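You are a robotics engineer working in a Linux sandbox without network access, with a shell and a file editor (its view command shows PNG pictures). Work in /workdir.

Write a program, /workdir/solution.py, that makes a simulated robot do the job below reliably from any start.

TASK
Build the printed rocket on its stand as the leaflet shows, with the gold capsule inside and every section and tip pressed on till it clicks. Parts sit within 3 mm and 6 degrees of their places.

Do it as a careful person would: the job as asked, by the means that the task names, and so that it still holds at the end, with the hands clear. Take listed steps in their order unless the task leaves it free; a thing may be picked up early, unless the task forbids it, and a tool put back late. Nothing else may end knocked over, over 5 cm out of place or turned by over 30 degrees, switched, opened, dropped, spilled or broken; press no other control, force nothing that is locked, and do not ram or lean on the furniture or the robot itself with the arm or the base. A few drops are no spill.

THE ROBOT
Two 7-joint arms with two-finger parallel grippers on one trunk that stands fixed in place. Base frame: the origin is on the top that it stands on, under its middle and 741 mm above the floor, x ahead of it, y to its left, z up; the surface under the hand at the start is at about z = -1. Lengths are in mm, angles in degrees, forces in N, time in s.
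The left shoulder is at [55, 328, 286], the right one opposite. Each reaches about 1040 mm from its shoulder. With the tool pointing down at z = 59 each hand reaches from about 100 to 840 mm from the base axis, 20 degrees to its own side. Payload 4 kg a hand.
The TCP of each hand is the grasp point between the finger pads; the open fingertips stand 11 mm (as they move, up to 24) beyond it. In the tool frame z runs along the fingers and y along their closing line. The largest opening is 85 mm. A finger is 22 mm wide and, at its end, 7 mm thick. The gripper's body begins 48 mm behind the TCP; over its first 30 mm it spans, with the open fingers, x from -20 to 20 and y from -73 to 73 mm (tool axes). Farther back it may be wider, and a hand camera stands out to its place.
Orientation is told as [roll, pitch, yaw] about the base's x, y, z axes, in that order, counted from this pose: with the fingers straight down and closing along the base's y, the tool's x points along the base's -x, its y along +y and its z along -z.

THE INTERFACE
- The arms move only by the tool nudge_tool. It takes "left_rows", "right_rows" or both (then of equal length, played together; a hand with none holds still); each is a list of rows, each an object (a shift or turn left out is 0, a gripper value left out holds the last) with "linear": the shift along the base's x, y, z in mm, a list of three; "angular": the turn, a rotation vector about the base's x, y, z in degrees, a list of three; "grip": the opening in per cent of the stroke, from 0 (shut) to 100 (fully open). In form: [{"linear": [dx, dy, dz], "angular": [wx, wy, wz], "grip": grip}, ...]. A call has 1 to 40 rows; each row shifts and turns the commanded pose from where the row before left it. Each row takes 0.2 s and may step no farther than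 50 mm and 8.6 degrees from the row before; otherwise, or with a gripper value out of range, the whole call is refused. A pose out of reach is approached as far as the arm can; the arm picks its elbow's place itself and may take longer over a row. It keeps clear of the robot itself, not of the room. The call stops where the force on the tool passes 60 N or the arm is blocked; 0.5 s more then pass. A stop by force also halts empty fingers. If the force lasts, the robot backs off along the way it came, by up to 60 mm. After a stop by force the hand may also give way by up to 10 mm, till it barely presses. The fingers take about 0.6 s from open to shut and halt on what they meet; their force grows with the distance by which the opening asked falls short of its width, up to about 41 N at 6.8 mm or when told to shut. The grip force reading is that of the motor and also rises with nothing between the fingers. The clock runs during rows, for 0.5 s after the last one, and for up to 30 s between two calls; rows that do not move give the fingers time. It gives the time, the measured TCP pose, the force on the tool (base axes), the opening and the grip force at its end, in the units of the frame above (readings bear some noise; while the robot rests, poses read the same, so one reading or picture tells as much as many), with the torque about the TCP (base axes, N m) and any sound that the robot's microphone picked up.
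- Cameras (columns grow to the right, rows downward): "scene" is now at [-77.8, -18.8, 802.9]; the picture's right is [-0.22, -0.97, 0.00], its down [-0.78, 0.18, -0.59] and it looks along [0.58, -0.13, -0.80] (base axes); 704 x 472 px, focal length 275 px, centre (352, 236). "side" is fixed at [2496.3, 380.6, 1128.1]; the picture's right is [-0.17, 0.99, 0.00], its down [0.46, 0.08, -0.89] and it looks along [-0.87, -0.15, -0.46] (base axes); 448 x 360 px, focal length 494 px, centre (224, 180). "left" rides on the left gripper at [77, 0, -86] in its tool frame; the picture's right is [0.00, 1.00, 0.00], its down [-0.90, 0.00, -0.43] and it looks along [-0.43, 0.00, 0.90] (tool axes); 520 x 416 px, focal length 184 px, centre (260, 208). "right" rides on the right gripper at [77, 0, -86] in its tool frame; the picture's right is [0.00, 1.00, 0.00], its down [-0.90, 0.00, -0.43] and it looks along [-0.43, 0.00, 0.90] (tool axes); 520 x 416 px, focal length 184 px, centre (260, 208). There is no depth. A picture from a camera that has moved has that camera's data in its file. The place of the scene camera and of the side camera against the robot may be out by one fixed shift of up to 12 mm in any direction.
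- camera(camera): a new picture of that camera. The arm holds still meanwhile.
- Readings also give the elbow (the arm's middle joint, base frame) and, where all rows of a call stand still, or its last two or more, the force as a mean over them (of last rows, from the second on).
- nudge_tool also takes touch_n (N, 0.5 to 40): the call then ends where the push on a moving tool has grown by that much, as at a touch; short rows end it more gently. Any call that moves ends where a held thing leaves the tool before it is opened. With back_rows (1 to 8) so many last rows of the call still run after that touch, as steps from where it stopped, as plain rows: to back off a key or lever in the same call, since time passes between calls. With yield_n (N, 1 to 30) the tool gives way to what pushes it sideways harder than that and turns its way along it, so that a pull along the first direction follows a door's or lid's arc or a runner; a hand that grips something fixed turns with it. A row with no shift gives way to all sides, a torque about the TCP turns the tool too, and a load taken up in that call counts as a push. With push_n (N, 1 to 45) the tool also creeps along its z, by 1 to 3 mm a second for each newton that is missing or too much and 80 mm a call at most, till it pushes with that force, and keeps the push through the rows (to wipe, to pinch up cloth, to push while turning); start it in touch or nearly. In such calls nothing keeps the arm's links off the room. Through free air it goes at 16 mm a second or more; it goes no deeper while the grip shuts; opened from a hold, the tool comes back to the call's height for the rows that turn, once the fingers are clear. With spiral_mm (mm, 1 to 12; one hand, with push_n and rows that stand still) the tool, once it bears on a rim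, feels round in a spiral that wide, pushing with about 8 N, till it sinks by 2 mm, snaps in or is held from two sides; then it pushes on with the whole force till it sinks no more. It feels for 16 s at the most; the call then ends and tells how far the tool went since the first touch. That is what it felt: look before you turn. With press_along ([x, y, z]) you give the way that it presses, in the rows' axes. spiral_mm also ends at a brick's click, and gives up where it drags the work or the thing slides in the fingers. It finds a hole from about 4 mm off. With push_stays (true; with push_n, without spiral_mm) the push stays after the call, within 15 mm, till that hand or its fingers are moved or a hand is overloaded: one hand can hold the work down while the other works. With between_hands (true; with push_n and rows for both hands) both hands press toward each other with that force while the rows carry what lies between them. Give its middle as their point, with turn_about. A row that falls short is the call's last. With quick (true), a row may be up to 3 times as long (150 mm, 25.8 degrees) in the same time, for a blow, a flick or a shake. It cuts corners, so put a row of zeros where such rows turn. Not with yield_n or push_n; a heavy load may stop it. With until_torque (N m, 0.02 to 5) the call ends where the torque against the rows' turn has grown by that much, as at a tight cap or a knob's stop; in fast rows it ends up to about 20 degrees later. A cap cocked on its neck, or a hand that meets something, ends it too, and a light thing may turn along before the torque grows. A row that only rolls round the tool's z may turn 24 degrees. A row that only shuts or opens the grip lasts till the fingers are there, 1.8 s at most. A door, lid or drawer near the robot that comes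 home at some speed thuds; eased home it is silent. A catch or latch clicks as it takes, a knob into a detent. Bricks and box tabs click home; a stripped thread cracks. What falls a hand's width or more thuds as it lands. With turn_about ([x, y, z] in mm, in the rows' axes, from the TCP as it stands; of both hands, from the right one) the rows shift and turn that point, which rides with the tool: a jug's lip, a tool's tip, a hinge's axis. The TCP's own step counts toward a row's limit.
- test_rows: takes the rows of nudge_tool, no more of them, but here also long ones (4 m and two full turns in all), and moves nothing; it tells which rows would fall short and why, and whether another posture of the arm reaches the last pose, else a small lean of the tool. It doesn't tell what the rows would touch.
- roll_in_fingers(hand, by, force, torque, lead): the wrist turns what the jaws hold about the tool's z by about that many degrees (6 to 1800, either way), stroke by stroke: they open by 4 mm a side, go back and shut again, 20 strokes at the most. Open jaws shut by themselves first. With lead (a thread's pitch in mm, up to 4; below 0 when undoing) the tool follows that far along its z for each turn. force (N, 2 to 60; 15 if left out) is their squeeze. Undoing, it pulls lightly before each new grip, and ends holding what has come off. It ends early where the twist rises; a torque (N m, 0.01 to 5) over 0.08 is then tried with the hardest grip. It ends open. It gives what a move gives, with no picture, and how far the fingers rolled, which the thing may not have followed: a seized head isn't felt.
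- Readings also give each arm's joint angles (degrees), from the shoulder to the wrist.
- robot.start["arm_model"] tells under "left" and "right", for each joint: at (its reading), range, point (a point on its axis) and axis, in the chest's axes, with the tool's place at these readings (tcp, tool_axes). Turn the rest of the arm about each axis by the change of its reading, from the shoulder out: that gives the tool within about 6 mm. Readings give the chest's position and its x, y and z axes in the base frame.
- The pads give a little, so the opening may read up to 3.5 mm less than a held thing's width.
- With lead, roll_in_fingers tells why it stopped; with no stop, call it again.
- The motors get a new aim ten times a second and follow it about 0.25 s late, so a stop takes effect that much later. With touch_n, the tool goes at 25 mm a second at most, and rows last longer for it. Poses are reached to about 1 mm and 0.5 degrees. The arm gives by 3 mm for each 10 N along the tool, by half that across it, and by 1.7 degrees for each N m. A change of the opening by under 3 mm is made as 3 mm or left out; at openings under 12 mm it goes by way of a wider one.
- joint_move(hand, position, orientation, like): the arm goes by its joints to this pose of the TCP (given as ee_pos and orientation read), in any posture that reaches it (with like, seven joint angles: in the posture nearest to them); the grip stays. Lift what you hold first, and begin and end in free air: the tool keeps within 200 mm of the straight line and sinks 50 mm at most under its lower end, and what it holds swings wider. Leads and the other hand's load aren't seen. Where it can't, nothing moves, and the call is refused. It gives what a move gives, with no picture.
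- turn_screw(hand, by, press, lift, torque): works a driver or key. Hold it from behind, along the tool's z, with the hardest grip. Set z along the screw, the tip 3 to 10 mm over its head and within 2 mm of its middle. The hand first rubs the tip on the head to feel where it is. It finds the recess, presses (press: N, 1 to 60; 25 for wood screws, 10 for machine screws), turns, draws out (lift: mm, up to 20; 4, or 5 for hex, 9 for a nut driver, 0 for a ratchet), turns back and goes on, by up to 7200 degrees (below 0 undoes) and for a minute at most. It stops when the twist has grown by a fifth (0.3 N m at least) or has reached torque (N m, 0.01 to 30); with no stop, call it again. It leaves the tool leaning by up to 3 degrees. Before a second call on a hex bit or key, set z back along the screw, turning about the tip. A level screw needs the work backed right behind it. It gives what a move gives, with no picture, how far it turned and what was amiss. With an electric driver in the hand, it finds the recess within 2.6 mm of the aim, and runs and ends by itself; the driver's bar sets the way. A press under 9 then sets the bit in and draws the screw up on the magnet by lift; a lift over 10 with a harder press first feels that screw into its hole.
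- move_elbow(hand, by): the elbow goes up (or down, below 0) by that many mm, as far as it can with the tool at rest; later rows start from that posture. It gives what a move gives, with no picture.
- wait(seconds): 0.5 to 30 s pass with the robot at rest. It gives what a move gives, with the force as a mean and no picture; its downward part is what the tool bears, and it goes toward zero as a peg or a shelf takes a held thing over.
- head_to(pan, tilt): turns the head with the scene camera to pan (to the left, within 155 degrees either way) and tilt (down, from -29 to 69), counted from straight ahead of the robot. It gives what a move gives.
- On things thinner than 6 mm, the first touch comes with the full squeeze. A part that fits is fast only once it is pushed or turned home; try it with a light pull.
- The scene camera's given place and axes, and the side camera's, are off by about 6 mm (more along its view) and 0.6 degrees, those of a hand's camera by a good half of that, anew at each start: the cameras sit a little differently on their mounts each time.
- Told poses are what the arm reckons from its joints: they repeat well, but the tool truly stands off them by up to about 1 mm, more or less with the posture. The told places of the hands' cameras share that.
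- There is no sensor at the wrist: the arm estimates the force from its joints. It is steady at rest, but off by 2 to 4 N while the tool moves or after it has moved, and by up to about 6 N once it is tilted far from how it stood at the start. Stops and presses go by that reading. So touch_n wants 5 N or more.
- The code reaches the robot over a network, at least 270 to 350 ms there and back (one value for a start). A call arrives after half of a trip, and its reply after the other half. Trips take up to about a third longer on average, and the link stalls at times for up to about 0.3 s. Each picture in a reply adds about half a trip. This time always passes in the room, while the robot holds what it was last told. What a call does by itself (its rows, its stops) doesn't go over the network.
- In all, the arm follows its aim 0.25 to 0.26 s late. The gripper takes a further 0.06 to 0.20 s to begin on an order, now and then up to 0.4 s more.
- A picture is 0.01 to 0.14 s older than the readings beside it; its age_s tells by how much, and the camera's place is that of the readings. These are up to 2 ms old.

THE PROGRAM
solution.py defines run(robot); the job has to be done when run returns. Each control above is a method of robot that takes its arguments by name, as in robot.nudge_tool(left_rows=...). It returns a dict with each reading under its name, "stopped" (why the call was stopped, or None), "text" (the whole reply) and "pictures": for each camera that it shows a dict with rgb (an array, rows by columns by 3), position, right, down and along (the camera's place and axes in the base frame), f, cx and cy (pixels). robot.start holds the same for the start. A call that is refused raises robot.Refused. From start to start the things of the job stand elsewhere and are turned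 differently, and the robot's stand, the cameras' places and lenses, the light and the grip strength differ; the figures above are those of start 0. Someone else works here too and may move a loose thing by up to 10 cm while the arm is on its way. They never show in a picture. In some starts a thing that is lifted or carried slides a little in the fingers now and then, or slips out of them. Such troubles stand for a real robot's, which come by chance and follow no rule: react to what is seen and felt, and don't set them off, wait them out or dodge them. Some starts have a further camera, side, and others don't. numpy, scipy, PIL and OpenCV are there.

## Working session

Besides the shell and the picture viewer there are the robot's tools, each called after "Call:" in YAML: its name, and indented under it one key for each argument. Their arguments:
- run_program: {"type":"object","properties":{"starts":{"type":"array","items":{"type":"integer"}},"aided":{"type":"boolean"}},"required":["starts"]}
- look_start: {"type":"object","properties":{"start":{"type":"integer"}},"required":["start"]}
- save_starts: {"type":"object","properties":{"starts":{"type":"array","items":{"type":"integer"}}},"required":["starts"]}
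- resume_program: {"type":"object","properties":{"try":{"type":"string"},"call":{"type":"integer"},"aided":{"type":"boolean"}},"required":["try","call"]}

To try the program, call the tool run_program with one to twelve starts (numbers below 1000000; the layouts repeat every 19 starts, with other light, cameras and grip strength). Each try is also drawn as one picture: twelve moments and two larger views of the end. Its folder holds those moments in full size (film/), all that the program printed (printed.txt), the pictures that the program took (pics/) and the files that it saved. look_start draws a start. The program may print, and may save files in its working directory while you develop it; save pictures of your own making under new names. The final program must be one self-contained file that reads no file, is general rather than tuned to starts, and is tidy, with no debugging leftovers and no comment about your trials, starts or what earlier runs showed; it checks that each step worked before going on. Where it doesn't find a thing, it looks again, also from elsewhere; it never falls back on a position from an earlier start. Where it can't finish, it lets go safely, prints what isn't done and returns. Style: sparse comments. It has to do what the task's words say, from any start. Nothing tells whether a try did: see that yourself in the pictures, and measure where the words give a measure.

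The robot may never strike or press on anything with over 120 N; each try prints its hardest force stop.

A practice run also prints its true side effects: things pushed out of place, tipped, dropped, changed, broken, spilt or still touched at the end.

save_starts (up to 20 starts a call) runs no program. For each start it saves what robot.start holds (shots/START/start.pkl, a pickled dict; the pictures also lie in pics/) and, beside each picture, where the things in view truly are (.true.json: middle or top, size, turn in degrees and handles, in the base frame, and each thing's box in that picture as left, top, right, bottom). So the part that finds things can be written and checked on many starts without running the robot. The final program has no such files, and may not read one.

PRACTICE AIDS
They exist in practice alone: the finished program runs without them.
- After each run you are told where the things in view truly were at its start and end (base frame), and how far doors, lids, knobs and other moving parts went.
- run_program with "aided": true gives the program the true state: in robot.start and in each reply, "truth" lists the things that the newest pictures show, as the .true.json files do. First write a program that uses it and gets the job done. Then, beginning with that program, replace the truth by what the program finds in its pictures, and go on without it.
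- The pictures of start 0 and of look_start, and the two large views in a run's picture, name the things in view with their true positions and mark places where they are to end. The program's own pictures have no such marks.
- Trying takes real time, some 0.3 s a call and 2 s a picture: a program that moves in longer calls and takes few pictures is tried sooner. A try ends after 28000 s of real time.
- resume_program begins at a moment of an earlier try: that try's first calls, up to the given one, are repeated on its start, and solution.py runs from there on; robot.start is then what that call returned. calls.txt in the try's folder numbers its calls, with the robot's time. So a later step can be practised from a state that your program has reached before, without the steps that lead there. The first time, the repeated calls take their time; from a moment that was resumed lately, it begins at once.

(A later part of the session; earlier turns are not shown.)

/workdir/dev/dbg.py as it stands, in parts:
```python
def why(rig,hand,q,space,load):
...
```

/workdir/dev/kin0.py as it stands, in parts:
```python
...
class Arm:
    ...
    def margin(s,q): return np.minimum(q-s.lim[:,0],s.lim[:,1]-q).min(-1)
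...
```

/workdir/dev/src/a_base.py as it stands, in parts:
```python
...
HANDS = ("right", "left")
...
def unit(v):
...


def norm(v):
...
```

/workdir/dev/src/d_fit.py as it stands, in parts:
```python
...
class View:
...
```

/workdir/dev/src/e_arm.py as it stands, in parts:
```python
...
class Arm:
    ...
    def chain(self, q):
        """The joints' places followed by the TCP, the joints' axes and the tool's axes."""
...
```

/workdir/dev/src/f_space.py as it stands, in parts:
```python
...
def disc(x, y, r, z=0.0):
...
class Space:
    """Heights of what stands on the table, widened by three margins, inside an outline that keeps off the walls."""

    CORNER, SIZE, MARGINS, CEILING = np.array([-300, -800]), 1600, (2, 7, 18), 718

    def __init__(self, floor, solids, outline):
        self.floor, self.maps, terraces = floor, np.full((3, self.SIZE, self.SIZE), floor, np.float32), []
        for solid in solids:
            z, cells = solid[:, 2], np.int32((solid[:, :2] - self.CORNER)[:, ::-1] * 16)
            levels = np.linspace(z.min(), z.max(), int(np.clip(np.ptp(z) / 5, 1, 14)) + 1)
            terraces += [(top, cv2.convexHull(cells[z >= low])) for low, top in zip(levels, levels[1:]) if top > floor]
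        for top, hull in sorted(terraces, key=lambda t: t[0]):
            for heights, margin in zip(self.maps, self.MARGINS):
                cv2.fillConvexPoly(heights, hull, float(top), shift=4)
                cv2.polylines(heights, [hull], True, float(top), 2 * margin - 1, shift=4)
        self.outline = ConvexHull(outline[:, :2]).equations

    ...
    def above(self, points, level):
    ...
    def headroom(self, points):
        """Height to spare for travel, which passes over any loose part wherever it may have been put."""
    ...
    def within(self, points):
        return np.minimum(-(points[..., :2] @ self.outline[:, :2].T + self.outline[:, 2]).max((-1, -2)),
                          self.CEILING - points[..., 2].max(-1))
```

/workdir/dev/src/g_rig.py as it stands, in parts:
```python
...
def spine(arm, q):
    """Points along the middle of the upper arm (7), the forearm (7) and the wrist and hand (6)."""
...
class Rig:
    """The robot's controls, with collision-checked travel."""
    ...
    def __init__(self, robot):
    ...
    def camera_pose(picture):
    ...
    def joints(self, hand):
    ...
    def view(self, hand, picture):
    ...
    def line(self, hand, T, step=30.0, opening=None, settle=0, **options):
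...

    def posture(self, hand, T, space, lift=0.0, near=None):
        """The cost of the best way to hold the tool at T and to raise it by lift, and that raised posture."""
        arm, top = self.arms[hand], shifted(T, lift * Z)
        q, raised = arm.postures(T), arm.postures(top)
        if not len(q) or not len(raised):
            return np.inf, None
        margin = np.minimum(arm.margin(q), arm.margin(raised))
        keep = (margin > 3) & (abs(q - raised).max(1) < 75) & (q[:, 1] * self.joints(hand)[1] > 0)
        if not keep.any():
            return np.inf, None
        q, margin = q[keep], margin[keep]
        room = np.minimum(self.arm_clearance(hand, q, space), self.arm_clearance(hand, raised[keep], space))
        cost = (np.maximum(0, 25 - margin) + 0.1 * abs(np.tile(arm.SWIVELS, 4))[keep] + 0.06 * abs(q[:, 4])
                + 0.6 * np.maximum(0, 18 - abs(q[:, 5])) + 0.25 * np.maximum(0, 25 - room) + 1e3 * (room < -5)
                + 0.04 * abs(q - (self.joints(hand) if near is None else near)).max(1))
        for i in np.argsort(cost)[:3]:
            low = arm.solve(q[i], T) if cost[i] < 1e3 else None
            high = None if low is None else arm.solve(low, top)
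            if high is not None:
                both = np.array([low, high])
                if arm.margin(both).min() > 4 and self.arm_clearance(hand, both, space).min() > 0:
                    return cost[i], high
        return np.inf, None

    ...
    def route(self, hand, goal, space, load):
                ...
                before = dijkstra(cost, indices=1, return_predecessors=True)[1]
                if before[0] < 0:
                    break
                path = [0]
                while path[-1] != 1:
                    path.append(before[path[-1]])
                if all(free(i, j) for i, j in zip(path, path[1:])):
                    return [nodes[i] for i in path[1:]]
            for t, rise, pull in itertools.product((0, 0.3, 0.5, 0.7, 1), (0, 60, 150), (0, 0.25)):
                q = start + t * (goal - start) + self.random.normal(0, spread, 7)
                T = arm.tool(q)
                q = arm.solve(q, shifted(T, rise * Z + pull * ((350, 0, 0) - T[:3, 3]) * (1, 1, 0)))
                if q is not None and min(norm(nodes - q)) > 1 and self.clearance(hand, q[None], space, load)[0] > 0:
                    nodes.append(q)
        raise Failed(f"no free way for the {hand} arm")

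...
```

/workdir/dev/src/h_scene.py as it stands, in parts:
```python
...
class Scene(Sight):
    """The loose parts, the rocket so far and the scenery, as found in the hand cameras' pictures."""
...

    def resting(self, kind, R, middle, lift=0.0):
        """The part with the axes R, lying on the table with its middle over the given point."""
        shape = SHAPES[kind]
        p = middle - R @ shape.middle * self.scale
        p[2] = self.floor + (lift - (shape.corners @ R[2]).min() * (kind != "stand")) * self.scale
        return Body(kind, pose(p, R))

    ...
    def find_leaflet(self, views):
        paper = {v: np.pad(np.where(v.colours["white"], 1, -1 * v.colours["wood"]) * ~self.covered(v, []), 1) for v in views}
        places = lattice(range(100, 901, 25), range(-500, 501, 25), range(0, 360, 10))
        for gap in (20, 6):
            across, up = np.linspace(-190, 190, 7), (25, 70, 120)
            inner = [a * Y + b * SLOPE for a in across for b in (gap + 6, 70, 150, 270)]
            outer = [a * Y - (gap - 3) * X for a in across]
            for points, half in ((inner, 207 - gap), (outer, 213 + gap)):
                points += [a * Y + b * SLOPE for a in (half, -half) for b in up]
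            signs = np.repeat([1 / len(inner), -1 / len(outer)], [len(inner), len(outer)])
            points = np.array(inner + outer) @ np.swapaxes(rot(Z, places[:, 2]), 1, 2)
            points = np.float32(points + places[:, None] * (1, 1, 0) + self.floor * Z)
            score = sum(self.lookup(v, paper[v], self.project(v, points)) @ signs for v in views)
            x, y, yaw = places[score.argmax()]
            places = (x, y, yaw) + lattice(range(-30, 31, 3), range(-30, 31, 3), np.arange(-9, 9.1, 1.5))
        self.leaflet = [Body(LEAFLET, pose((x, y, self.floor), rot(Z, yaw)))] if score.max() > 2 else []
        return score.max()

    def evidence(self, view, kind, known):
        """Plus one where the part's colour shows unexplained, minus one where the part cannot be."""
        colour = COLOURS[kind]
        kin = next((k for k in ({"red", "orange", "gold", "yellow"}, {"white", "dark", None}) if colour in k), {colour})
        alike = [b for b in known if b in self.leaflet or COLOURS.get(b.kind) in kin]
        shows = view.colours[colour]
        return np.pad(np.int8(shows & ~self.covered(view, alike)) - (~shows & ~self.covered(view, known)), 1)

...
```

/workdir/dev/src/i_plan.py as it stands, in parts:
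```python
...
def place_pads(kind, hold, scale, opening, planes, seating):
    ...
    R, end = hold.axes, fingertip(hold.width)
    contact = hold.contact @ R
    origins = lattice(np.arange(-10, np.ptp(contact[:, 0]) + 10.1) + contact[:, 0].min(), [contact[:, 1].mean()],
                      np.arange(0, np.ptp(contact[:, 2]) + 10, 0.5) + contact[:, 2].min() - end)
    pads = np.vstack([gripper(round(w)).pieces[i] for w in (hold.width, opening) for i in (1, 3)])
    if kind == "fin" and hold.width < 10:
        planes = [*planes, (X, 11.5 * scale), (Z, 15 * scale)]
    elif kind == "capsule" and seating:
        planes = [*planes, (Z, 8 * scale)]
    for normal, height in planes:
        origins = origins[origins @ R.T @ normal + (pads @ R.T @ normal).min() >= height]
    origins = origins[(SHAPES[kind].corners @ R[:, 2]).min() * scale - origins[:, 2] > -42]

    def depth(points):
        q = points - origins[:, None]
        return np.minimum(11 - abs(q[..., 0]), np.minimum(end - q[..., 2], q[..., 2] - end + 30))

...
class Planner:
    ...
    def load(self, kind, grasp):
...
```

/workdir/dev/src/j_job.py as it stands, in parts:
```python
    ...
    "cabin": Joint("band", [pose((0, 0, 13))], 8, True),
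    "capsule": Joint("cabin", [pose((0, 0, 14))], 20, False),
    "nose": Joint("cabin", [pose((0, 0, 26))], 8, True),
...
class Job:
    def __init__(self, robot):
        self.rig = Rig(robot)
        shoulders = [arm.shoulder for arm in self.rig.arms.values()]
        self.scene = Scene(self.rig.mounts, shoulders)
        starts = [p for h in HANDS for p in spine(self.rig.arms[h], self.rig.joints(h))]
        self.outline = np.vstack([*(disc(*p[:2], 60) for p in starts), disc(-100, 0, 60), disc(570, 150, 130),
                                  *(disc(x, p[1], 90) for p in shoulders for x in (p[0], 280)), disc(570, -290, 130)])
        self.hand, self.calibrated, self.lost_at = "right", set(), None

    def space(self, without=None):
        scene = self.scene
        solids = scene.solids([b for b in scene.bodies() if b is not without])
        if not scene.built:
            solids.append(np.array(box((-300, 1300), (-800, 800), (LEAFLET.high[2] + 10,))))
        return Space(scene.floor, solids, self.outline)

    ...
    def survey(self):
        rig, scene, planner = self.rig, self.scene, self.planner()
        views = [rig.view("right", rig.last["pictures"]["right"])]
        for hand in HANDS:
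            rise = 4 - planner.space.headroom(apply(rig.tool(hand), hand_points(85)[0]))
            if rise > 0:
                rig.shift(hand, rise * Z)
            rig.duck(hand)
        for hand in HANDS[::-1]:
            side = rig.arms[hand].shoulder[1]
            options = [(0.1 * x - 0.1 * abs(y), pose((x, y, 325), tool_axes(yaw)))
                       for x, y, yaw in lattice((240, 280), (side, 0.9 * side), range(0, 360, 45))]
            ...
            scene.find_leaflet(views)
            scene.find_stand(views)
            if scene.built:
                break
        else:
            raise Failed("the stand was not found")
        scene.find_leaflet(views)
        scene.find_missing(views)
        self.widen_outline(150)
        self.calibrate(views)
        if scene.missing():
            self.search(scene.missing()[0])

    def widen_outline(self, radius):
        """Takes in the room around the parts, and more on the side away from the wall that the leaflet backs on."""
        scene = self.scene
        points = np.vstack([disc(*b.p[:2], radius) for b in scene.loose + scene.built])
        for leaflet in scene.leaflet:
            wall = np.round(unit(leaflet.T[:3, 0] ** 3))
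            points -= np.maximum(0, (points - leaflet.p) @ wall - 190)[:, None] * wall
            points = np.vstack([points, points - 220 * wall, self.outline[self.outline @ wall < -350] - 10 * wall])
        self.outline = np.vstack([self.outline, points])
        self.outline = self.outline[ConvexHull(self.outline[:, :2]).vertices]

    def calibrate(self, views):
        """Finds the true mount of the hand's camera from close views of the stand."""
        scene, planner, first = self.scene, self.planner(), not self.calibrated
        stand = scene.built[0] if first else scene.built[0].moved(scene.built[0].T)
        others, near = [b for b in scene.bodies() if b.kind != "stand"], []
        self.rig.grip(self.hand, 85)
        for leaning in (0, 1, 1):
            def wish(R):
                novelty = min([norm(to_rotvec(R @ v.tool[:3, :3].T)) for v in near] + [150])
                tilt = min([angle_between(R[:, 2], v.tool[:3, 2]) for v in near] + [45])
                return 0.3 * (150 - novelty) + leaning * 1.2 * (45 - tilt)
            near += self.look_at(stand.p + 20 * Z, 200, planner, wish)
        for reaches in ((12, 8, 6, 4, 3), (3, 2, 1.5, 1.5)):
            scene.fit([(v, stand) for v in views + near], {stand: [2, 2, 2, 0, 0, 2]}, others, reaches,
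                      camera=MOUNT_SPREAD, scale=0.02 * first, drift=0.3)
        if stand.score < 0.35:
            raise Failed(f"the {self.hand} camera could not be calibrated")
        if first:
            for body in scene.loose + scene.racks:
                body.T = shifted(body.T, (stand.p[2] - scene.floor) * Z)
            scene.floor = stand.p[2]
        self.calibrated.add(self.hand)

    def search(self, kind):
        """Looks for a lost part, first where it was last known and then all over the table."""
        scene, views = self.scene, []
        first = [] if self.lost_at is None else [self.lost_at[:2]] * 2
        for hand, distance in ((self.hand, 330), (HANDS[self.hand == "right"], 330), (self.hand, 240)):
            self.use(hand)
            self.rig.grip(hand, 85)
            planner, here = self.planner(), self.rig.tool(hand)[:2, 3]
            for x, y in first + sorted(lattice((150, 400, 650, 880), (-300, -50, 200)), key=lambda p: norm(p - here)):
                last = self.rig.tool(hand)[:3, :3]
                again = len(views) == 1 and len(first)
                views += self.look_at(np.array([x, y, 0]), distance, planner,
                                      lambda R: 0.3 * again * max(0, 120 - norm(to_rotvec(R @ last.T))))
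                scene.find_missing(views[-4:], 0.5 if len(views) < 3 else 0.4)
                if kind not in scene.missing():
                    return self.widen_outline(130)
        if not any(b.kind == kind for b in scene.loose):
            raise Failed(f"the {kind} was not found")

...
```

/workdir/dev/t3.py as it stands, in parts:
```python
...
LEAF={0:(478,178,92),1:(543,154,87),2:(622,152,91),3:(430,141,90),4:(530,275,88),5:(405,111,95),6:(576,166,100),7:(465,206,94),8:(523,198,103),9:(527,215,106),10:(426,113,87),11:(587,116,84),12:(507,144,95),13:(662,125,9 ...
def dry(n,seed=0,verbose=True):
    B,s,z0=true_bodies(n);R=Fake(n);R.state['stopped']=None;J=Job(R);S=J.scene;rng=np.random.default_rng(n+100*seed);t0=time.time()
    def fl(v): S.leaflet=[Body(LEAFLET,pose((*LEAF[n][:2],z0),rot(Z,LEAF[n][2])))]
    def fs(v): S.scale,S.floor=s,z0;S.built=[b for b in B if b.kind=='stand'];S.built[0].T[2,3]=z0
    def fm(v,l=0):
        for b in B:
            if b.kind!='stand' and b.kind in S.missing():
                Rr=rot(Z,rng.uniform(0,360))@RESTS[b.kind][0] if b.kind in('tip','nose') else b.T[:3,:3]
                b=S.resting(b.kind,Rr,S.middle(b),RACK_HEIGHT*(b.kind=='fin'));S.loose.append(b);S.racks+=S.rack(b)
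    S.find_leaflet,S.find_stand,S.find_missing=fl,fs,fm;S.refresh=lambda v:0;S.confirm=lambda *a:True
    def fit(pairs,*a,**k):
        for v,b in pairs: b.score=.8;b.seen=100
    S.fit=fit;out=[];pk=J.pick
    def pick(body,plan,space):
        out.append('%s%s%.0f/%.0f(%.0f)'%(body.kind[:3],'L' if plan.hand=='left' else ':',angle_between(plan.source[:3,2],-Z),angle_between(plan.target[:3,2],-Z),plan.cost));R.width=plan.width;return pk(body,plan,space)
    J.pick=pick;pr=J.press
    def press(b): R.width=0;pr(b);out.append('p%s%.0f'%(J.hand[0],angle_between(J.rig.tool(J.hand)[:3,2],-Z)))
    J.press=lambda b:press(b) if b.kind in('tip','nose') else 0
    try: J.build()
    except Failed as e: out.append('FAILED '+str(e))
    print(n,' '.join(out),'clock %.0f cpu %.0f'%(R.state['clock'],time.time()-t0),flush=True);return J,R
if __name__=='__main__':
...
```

```bash
cd /workdir/dev; sed -i 's/"capsule": Joint("cabin", \[pose((0, 0, 14))\], 20, False)/"capsule": Joint("cabin", [pose((0, 0, 26))], 8, False)/' src/j_job.py; sed -i 's/(Z, 8 \* scale)/(Z, 10 * scale)/' src/i_plan.py
(OMP_NUM_THREADS=1 timeout 560 python3 t3.py 0 0 1 2 3 4 5 > o1.txt 2>&1 &) ; OMP_NUM_THREADS=1 timeout 500 python3 -m cProfile -s cumtime t3.py 0 6 2>&1 | grep -v '^$' | head -32 | cut -c1-220; sleep 400; cat o1.txt | cut -c1-330
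```

```text
6 tai:0/0(8) fin:15/15(37) fin:15/15(39) fin:8/7(47) fin:15/15(39) col:0/0(15) boo:8/8(16) boo:23/23(39) tip:59/55(154) pr0 tip:4/4(13) tip:61/55(194) pr0 tan:0/0(14) ban:30/30(59) cab:0/0(10) cap:0/0(13) nos:39/52(92) p
         10701909 function calls (10684363 primitive calls) in 14.862 seconds
   Ordered by: cumulative time
   ncalls  tottime  percall  cumtime  percall filename:lineno(function)
    454/1    0.004    0.000   14.863   14.863 {built-in method builtins.exec}
        1    0.000    0.000   14.863   14.863 t3.py:1(<module>)
        1    0.000    0.000   14.507   14.507 t3.py:4(dry)
        1    0.008    0.008   14.489   14.489 j_job.py:429(build)
       16    0.003    0.000   12.816    0.801 j_job.py:389(add)
      534    0.010    0.000    8.630    0.016 i_plan.py:94(best)
     3179    0.069    0.000    8.614    0.003 i_plan.py:79(rate)
     2279    0.106    0.000    7.711    0.003 g_rig.py:124(posture)
       31    0.141    0.005    6.066    0.196 i_plan.py:103(transfer)
     5459    0.507    0.000    4.937    0.001 g_rig.py:114(arm_clearance)
    25637    1.053    0.000    3.574    0.000 e_arm.py:22(chain)
     4519    0.197    0.000    3.264    0.001 e_arm.py:58(solve)
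    10920    0.088    0.000    2.501    0.000 g_rig.py:10(spine)
       41    0.003    0.000    2.150    0.052 j_job.py:32(space)
        7    0.000    0.000    2.142    0.306 t3.py:21(<lambda>)
        3    0.002    0.001    2.142    0.714 t3.py:20(press)
        3    0.002    0.001    2.139    0.713 j_job.py:350(press)
       15    0.001    0.000    1.983    0.132 j_job.py:311(insert)
       45    0.001    0.000    1.980    0.044 g_rig.py:208(travel)
       44    0.000    0.000    1.973    0.045 j_job.py:48(travel)
   194669    1.460    0.000    1.952    0.000 a_base.py:42(rot)
       45    0.000    0.000    1.922    0.043 <string>:7(route)
       45    0.032    0.001    1.922    0.043 g_rig.py:154(route)
       16    0.001    0.000    1.811    0.113 j_job.py:221(carry)
       41    0.166    0.004    1.678    0.041 f_space.py:39(__init__)
        1    0.002    0.002    1.665    1.665 j_job.py:74(survey)
       21    0.001    0.000    1.262    0.060 j_job.py:39(planner)
    23931    0.073    0.000    1.214    0.000 f_space.py:55(above)
route failed [-152.8  -60.5 -145.9   45.6  -29.7   80.2 -103.2] [-168.5  -31.2  117.3  124.8   49.4   46.5  -90.5]
    armabove [  96.   19.  104.  108.  112.  116.  120.  124. -364. -434.  118.  121.]
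    armin [  87.  -27. -167. -227. -195. -137. -144. -106.  -32.   38.   27.   17.]
    other [308. 310. 312. 312. 313. 313. 297. 159.  27.   2.  62. 158.]
    own [274. 268. 260. 253. 245. 238. 231. 224. 214. 200. 182. 160.]
    handabove [   4.  -97.  328.  505.  624.  550.  521.  598. -435. -523.  137.   81.]
    handin [ 107.  -93. -259. -328. -291. -174. -156. -127.  -30.   63.  195.  311.]
    margin [22. 21. 19. 18. 16. 15. 14. 12. 11.  9.  8.  6.]
    z [124. 211. 368. 543. 684. 751. 731. 636. 495. 344. 215. 130.]
fin: no free way for the left arm
route failed [-152.8  -60.5 -145.9   45.6  -29.7   80.2 -103.2] [-168.5  -31.2  117.3  124.8   49.4   46.5  -90.5]
    armabove [  96.   19.  104.  108.  112.  116.  120.  124. -364. -434.  118.  121.]
    armin [  87.  -27. -167. -227. -195. -137. -144. -106.  -32.   38.   27.   17.]
    other [308. 310. 312. 312. 313. 313. 297. 159.  27.   2.  62. 158.]
    own [274. 268. 260. 253. 245. 238. 231. 224. 214. 200. 182. 160.]
    handabove [   4.  -97.  328.  505.  624.  550.  521.  598. -435. -523.  137.   81.]
    handin [ 107.  -93. -259. -328. -291. -174. -156. -127.  -30.   63.  195.  311.]
    margin [22. 21. 19. 18. 16. 15. 14. 12. 11.  9.  8.  6.]
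    z [124. 211. 368. 543. 684. 751. 731. 636. 495. 344. 215. 130.]
fin: no free way for the left arm
route failed [-152.8  -60.5 -145.9   45.6  -29.7   80.2 -103.2] [-168.5  -31.2  117.3  124.8   49.4   46.5  -90.5]
    armabove [  96.   19.  104.  108.  112.  116.  120.  124. -364. -434.  118.  121.]
    armin [  87.  -27. -167. -227. -195. -137. -144. -106.  -32.   38.   27.   17.]
    other [308. 310. 312. 312. 313. 313. 297. 159.  27.   2.  62. 158.]
    own [274. 268. 260. 253. 245. 238. 231. 224. 214. 200. 182. 160.]
    handabove [   4.  -97.  328.  505.  624.  550.  521.  598. -435. -523.  137.   81.]
    handin [ 107.  -93. -259. -328. -291. -174. -156. -127.  -30.   63.  195.  311.]
    margin [22. 21. 19. 18. 16. 15. 14. 12. 11.  9.  8.  6.]
    z [124. 211. 368. 543. 684. 751. 731. 636. 495. 344. 215. 130.]
fin: no free way for the left arm
route failed [-152.8  -60.5 -145.9   45.6  -29.7   80.2 -103.2] [-168.5  -31.2  117.3  124.8   49.4   46.5  -90.5]
    armabove [  96.   19.  104.  108.  112.  116.  120.  124. -364. -434.  118.  121.]
    armin [  87.  -27. -167. -227. -195. -137. -144. -106.  -32.   38.   27.   17.]
    other [308. 310. 312. 312. 313. 313. 297. 159.  27.   2.  62. 158.]
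    own [274. 268. 260. 253. 245. 238. 231. 224. 214. 200. 182. 160.]
    handabove [   4.  -97.  328.  505.  624.  550.  521.  598. -435. -523.  137.   81.]
    handin [ 107.  -93. -259. -328. -291. -174. -156. -127.  -30.   63.  195.  311.]
    margin [22. 21. 19. 18. 16. 15. 14. 12. 11.  9.  8.  6.]
    z [124. 211. 368. 543. 684. 751. 731. 636. 495. 344. 215. 130.]
fin: no free way for the left arm
route failed [-152.8  -60.5 -145.9   45.6  -29.7   80.2 -103.2] [-168.5  -31.2  117.3  124.8   49.4   46.5  -90.5]
    armabove [  96.   19.  104.  108.  112.  116.  120.  124. -364. -434.  118.  121.]
    armin [  87.  -27. -167. -227. -195. -137. -144. -106.  -32.   38.   27.   17.]
    other [308. 310. 312. 312. 313. 313. 297. 159.  27.   2.  62. 158.]
    own [274. 268. 260. 253. 245. 238. 231. 224. 214. 200. 182. 160.]
    handabove [   4.  -97.  328.  505.  624.  550.  521.  598. -435. -523.  137.   81.]
    handin [ 107.  -93. -259. -328. -291. -174. -156. -127.  -30.   63.  195.  311.]
    margin [22. 21. 19. 18. 16. 15. 14. 12. 11.  9.  8.  6.]
    z [124. 211. 368. 543. 684. 751. 731. 636. 495. 344. 215. 130.]
fin: no free way for the left arm
route failed [-152.8  -60.5 -145.9   45.6  -29.7   80.2 -103.2] [-168.5  -31.2  117.3  124.8   49.4   46.5  -90.5]
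    armabove [  96.   19.  104.  108.  112.  116.  120.  124. -364. -434.  118.  121.]
    armin [  87.  -27. -167. -227. -195. -137. -144. -106.  -32.   38.   27.   17.]
    other [308. 310. 312. 312. 313. 313. 297. 159.  27.   2.  62. 158.]
    own [274. 268. 260. 253. 245. 238. 231. 224. 214. 200. 182. 160.]
    handabove [   4.  -97.  328.  505.  624.  550.  521.  598. -435. -523.  137.   81.]
    handin [ 107.  -93. -259. -328. -291. -174. -156. -127.  -30.   63.  195.  311.]
    margin [22. 21. 19. 18. 16. 15. 14. 12. 11.  9.  8.  6.]
    z [124. 211. 368. 543. 684. 751. 731. 636. 495. 344. 215. 130.]
fin: no free way for the left arm
route failed [-152.8  -60.5 -145.9   45.6  -29.7   80.2 -103.2] [-168.5  -31.2  117.3  124.8   49.4   46.5  -90.5]
    armabove [  96.   19.  104.  108.  112.  116.  120.  124. -364. -434.  118.  121.]
    armin [  87.  -27. -167. -227. -195. -137. -144. -106.  -32.   38.   27.   17.]
    other [308. 310. 312. 312. 313. 313. 297. 159.  27.   2.  62. 158.]
    own [274. 268. 260. 253. 245. 238. 231. 224. 214. 200. 182. 160.]
    handabove [   4.  -97.  328.  505.  624.  550.  521.  598. -435. -523.  137.   81.]
    handin [ 107.  -93. -259. -328. -291. -174. -156. -127.  -30.   63.  195.  311.]
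    margin [22. 21. 19. 18. 16. 15. 14. 12. 11.  9.  8.  6.]
    z [124. 211. 368. 543. 684. 751. 731. 636. 495. 344. 215. 130.]
fin: no free way for the left arm
route failed [-152.8  -60.5 -145.9   45.6  -29.7   80.2 -103.2] [-168.5  -31.2  117.3  124.8   49.4   46.5  -90.5]
    armabove [  96.   19.  104.  108.  112.  116.  120.  124. -364. -434.  118.  121.]
    armin [  87.  -27. -167. -227. -195. -137. -144. -106.  -32.   38.   27.   17.]
    other [308. 310. 312. 312. 313. 313. 297. 159.  27.   2.  62. 158.]
    own [274. 268. 260. 253. 245. 238. 231. 224. 214. 200. 182. 160.]
    handabove [   4.  -97.  328.  505.  624.  550.  521.  598. -435. -523.  137.   81.]
    handin [ 107.  -93. -259. -328. -291. -174. -156. -127.  -30.   63.  195.  311.]
    margin [22. 21. 19. 18. 16. 15. 14. 12. 11.  9.  8.  6.]
    z [124. 211. 368. 543. 684. 751. 731. 636. 495. 344. 215. 130.]
fin: no free way for the left arm
0 tai:15/15(23) fin:15/15(51) fin:30/30(78) finL0/0(86) finL8/7(88) finL8/7(88) finL8/7(88) finL8/7(88) finL8/7(88) finL8/7(88) finL8/7(88) finL8/7(88) FAILED the fin could not be put on clock 237 cpu 11
1 tai:0/0(8) fin:8/8(36) fin:0/0(43) fin:8/8(41) fin:0/0(39) col:0/0(19) boo:30/30(67) boo:45/45(96) boo:8/8(21) tip:59/55(149) pr0 tip:1/1(30) tipL59/55(203) pl0 tanL15/15(41) ban:0/0(30) cab:8/7(14) cap:0/0(17) nos:38/36(88) nos:35/60(134) pr0 clock 712 cpu 16
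2 tai:8/8(19) fin:0/0(36) fin:15/15(37) fin:15/15(43) fin:15/15(44) col:8/8(21) boo:30/30(63) boo:45/45(85) tip:4/4(20) tip:59/55(166) pr0 tip:1/1(12) tip:59/55(156) pr0 tan:23/22(31) ban:0/0(14) cab:0/0(8) cap:0/0(14) nos:30/2(59) nos:39/52(100) pr0 clock 654 cpu 14
3 tai:30/30(53) fin:15/15(35) fin:15/15(36) fin:0/0(37) fin:0/0(30) col:0/0(18) boo:8/8(19) boo:37/38(91) tip:54/60(167) pr0 tip:56/60(183) pr0 tan:0/0(8) ban:0/0(14) cab:15/15(31) cap:8/8(31) nos:43/60(191) pr0 clock 585 cpu 11
route failed [-13.3  30.1 -50.9  77.4  23.1  83.  143.5] [ 59.9  31.3  81.9  83.  -31.   91.8 109.6]
    armabove [35. 35. 35. 35. 34. 34. 34. 34. 33. 33. 33. 33.]
    armin [10. 15. 16. 17. 18. 19. 20. 21. 22. 23. 23. 18.]
    other [388. 376. 363. 348. 331. 311. 290. 266. 242. 217. 192. 169.]
    own [215. 212. 210. 207. 205. 203. 202. 200. 199. 198. 197. 196.]
    handabove [  4. -25. -47. -63. -72. -74. -71. -61. -45. -24.   3.  36.]
    handin [136. 133. 133. 135. 136. 136. 130. 126. 124. 124. 127. 127.]
    margin [31. 33. 32. 32. 31. 30. 29. 28. 28. 27. 26. 25.]
    z [307. 281. 263. 250. 244. 243. 247. 256. 269. 288. 311. 339.]
4 FAILED no free way for the right arm clock 4 cpu 1
5 tai:15/15(37) fin:15/15(51) fin:15/15(45) fin:8/8(51) fin:8/8(42) col:15/15(59) boo:8/8(22) boo:8/8(22) tip:59/55(157) pr0 tip:14/1(54) tip:61/55(190) pr0 tan:15/15(28) ban:0/0(19) cab:0/0(15) cap:8/7(25) nos:32/60(99) pr0 clock 613 cpu 17
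```

```bash
cd /workdir/dev; python3 - <<'E'
p='src/f_space.py';s=open(p).read()
s=s.replace('''inside an outline that keeps off the walls."""''','''inside an outline that keeps off the walls.

    Shelves may hang over the side of the table that lies beyond the line wall_side (a direction and a distance).
    """''')
s=s.replace("def __init__(self, floor, solids, outline):","def __init__(self, floor, solids, outline, wall_side):")
s=s.replace("self.outline = ConvexHull(outline[:, :2]).equations","self.outline, self.wall_side = ConvexHull(outline[:, :2]).equations, wall_side")
s=s.replace('''        return np.minimum(-(points[..., :2] @ self.outline[:, :2].T + self.outline[:, 2]).max((-1, -2)),
                          self.CEILING - points[..., 2].max(-1))''','''        overhead = np.maximum(self.CEILING - points[..., 2], self.wall_side[1] - points @ self.wall_side[0])
        return np.minimum(-(points[..., :2] @ self.outline[:, :2].T + self.outline[:, 2]).max(-1), overhead).min(-1)''')
open(p,'w').write(s)
p='src/h_scene.py';s=open(p).read()
s=s.replace('''    def evidence(''','''    def wall_side(self):
        """The way to the wall that the leaflet backs on, and where that side of the table begins."""
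        if not self.leaflet:
            return np.zeros(3), -np.inf
        way = np.round(unit(self.leaflet[0].T[:3, 0] ** 3))
        return way, min(self.leaflet[0].p @ way - 60, 430 if way[0] else 150)

    def evidence(''').replace("        return score.max()\n","")
open(p,'w').write(s)
p='src/j_job.py';s=open(p).read()
s=s.replace("Space(scene.floor, solids, self.outline)","Space(scene.floor, solids, self.outline, scene.wall_side())")
s=s.replace('''        rig, scene, planner = self.rig, self.scene, self.planner()
        views = [rig.view("right", rig.last["pictures"]["right"])]
''','''        rig, scene, pictures = self.rig, self.scene, self.rig.last["pictures"]
        overview = [View("scene", pictures["scene"], rig.camera_pose(pictures["scene"]), 0), rig.view("left", pictures["left"])]
        views = [rig.view("right", pictures["right"])]
        scene.find_leaflet(overview + views)
        self.widen_outline([(570, 150), (570, -290)], 130)
        planner = self.planner()
''')
s=s.replace("self.scene = Scene(self.rig.mounts, shoulders)",'self.scene = Scene({**self.rig.mounts, "scene": np.eye(4)}, shoulders)')
s=s.replace('''disc(-100, 0, 60), disc(570, 150, 130),
                                  *(disc(x, p[1], 90) for p in shoulders for x in (p[0], 280)), disc(570, -290, 130)])''','''disc(-100, 0, 60),
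                                  *(disc(x, p[1], 90) for p in shoulders for x in (p[0], 280))])''')
a=s.index('    def widen_outline');b=s.index('    def calibrate')
s=s[:a]+'''    def widen_outline(self, places, radius):
        """Takes in the room around those places, short of the wall, and more of it on the side away from the wall."""
        points, way = np.vstack([disc(p[0], p[1], radius) for p in places]), self.scene.wall_side()[0]
        for leaflet in self.scene.leaflet:
            points -= np.maximum(0, (points - leaflet.p) @ way - 190)[:, None] * way
        shoulders = [disc(*arm.shoulder[:2], 90) for arm in self.rig.arms.values()]
        self.outline = np.vstack([self.outline, points, np.vstack([points, *shoulders]) - 250 * way * Y])
        self.outline = self.outline[ConvexHull(self.outline[:, :2]).vertices]

'''+s[b:]
s=s.replace("self.widen_outline(150)","self.widen_outline([b.p for b in scene.loose + scene.built], 160)").replace("self.widen_outline(130)","self.widen_outline([b.p for b in scene.loose], 130)")
open(p,'w').write(s)
p='src/g_rig.py';s=open(p).read()
s=s.replace('''        keep = (margin > 3) & (abs(q - raised).max(1) < 75) & (q[:, 1] * self.joints(hand)[1] > 0)
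''','''        now = self.joints(hand)
        keep = (margin > 3) & (abs(q - raised).max(1) < 75) & (q[:, 1] * now[1] > 0) & ((now[1] > 0) | (q[:, 2] * now[2] >= 0))
''').replace("abs(q - (self.joints(hand) if near is None else near)).max(1))","abs(q - now).max(1) + 0.04 * abs(q - now)[:, 2])").replace(", lift=0.0, near=None):",", lift=0.0):")
s=s.replace("itertools.product((0, 0.3, 0.5, 0.7, 1), (0, 60, 150), (0, 0.25))","itertools.product((0, 0.3, 0.5, 0.7, 1), (0, 40, 80, 150), (0, 0.25))")
open(p,'w').write(s)
p='src/h_scene.py';s=open(p).read()
s=s.replace("if score.max() > 2 else []","if score.max() > 0.25 * len(views) else []")
open(p,'w').write(s)
E
cat > dbg.py <<'E'
def why(rig,hand,q,space,load):
    arm,other=rig.arms[hand],HANDS[hand=='right'];line=spine(arm,q);skin=(line[:,:17,None]+52*rig.SPOKES).reshape(len(q),-1,3)
    own=np.concatenate([line[:,:5],np.broadcast_to(np.linspace(arm.shoulder*(1,1,0),arm.shoulder,5),(len(q),5,3))],1)
    P,_,R=arm.chain(q);h=P[:,7:]+load@np.swapaxes(R,1,2)
    return {k:int(v.min()) for k,v in dict(armabove=space.above(skin,2)-8,armin=space.within(skin),other=norm(line[:,:,None]-spine(rig.arms[other],rig.joints(other))).min((1,2))-160,own=norm(line[:,15:,None]-own[:,None]).min((1,2))-135,head=space.headroom(h),handin=space.within(h),margin=arm.margin(q)).items() if v.min()<0}
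_route=Rig.route
def route(s,hand,goal,space,load):
    try: return _route(s,hand,goal,space,load)
    except Failed:
        s.nfail=getattr(s,'nfail',0)+1
        if s.nfail<2: print('route failed',s.joints(hand),goal,why(s,hand,np.linspace(s.joints(hand),goal,12),space,load),'ends',why(s,hand,np.array([s.joints(hand),goal]),space,load))
        raise
Rig.route=route
E
cat > two.sh <<'E'
#!/bin/bash
export OMP_NUM_THREADS=1; cd /workdir/dev
timeout 560 python3 t3.py $1 0 2 4 6 8 10 12 14 16 18 > o1.txt 2>&1 &
timeout 560 python3 t3.py $1 1 3 5 7 9 11 13 15 17 > o2.txt 2>&1; wait; cat o1.txt o2.txt | uniq
E
chmod +x two.sh; sed -i "s/print(n,' '.join(out)/print(n,' '.join(o for o in out if verbose or o[0]=='F' or 'L' in o or (o[-1]==')' and float(o[o.index('(')+1:-1])>{'tip':185,'nos':130}.get(o[:3],70))),len([o for o in out if o[-1]==')'])/; s/verbose=True/verbose=False/" t3.py; ./two.sh 0 | cut -c1-300
```

```text
0 fin:30/30(78) finL8/8(94) finL8/7(83) colL0/0(38) tanL8/7(27) banL23/22(62) cabL38/37(90) capL23/22(56) nosL35/60(141) 17 clock 700 cpu 23
route failed [-117.8  -44.3 -135.   112.6   74.9  -45.3  -65.1] [-145.9  -32.1 -153.2  136.   -52.2   61.8  -27.1] {'armabove': -88, 'head': -233} ends {}
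nose: no free way for the left arm
2 boo:45/45(85) nosL42/52(166) nosL42/52(140) 19 clock 713 cpu 17
booster: the booster is out of reach
4 finL8/8(85) finL8/8(49) colL0/0(35) booL8/8(41) FAILED the booster could not be put on 7 clock 292 cpu 15
6 tip:61/55(194) 16 clock 579 cpu 11
8  16 clock 578 cpu 11
10 fin:45/45(131) finL8/8(80) finL8/8(44) finL8/8(56) colL23/22(53) booL8/8(25) booL15/15(40) tipL61/55(187) 15 clock 598 cpu 14
12 nosL32/60(136) 16 clock 668 cpu 15
14 tipL61/55(239) tipL17/9(79) tipL59/55(182) 17 clock 690 cpu 17
route failed [  62.3   63.8   16.4   68.     2.1  107.4 -161.1] [  81.6   57.1  -35.8   95.3   93.3   87.1 -144.3] {'other': -20} ends {}
fin: no free way for the left arm
nose: the nose is out of reach
16 finL60/60(221) finL60/60(178) finL45/45(103) fin:23/23(100) tipL59/55(187) tip:61/55(212) FAILED the nose could not be put on 17 clock 724 cpu 41
18 tip:61/55(191) 16 clock 587 cpu 12
1 boo:45/45(97) tipL56/60(222) nos:35/60(133) 17 clock 680 cpu 17
3 boo:37/38(96) nos:43/60(193) 15 clock 569 cpu 11
5  16 clock 588 cpu 13
7  16 clock 590 cpu 13
9 tip:56/60(207) 16 clock 599 cpu 13
route failed [-112.3  -25.2  -80.7  103.4  154.9  -81.7   36.4] [-76.7 -30.1 -38.9 116.4 -18.4  87.9 132.4] {'armin': -108, 'handin': -225} ends {'handin': -10}
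11 FAILED no free way for the left arm 0 clock 3 cpu 1
13 tan:45/45(80) cab:38/37(78) 16 clock 583 cpu 12
15 fin:38/37(94) finL15/15(95) finL8/8(76) tipL24/21(106) tipL56/60(203) 16 clock 684 cpu 18
17  16 clock 587 cpu 12
```

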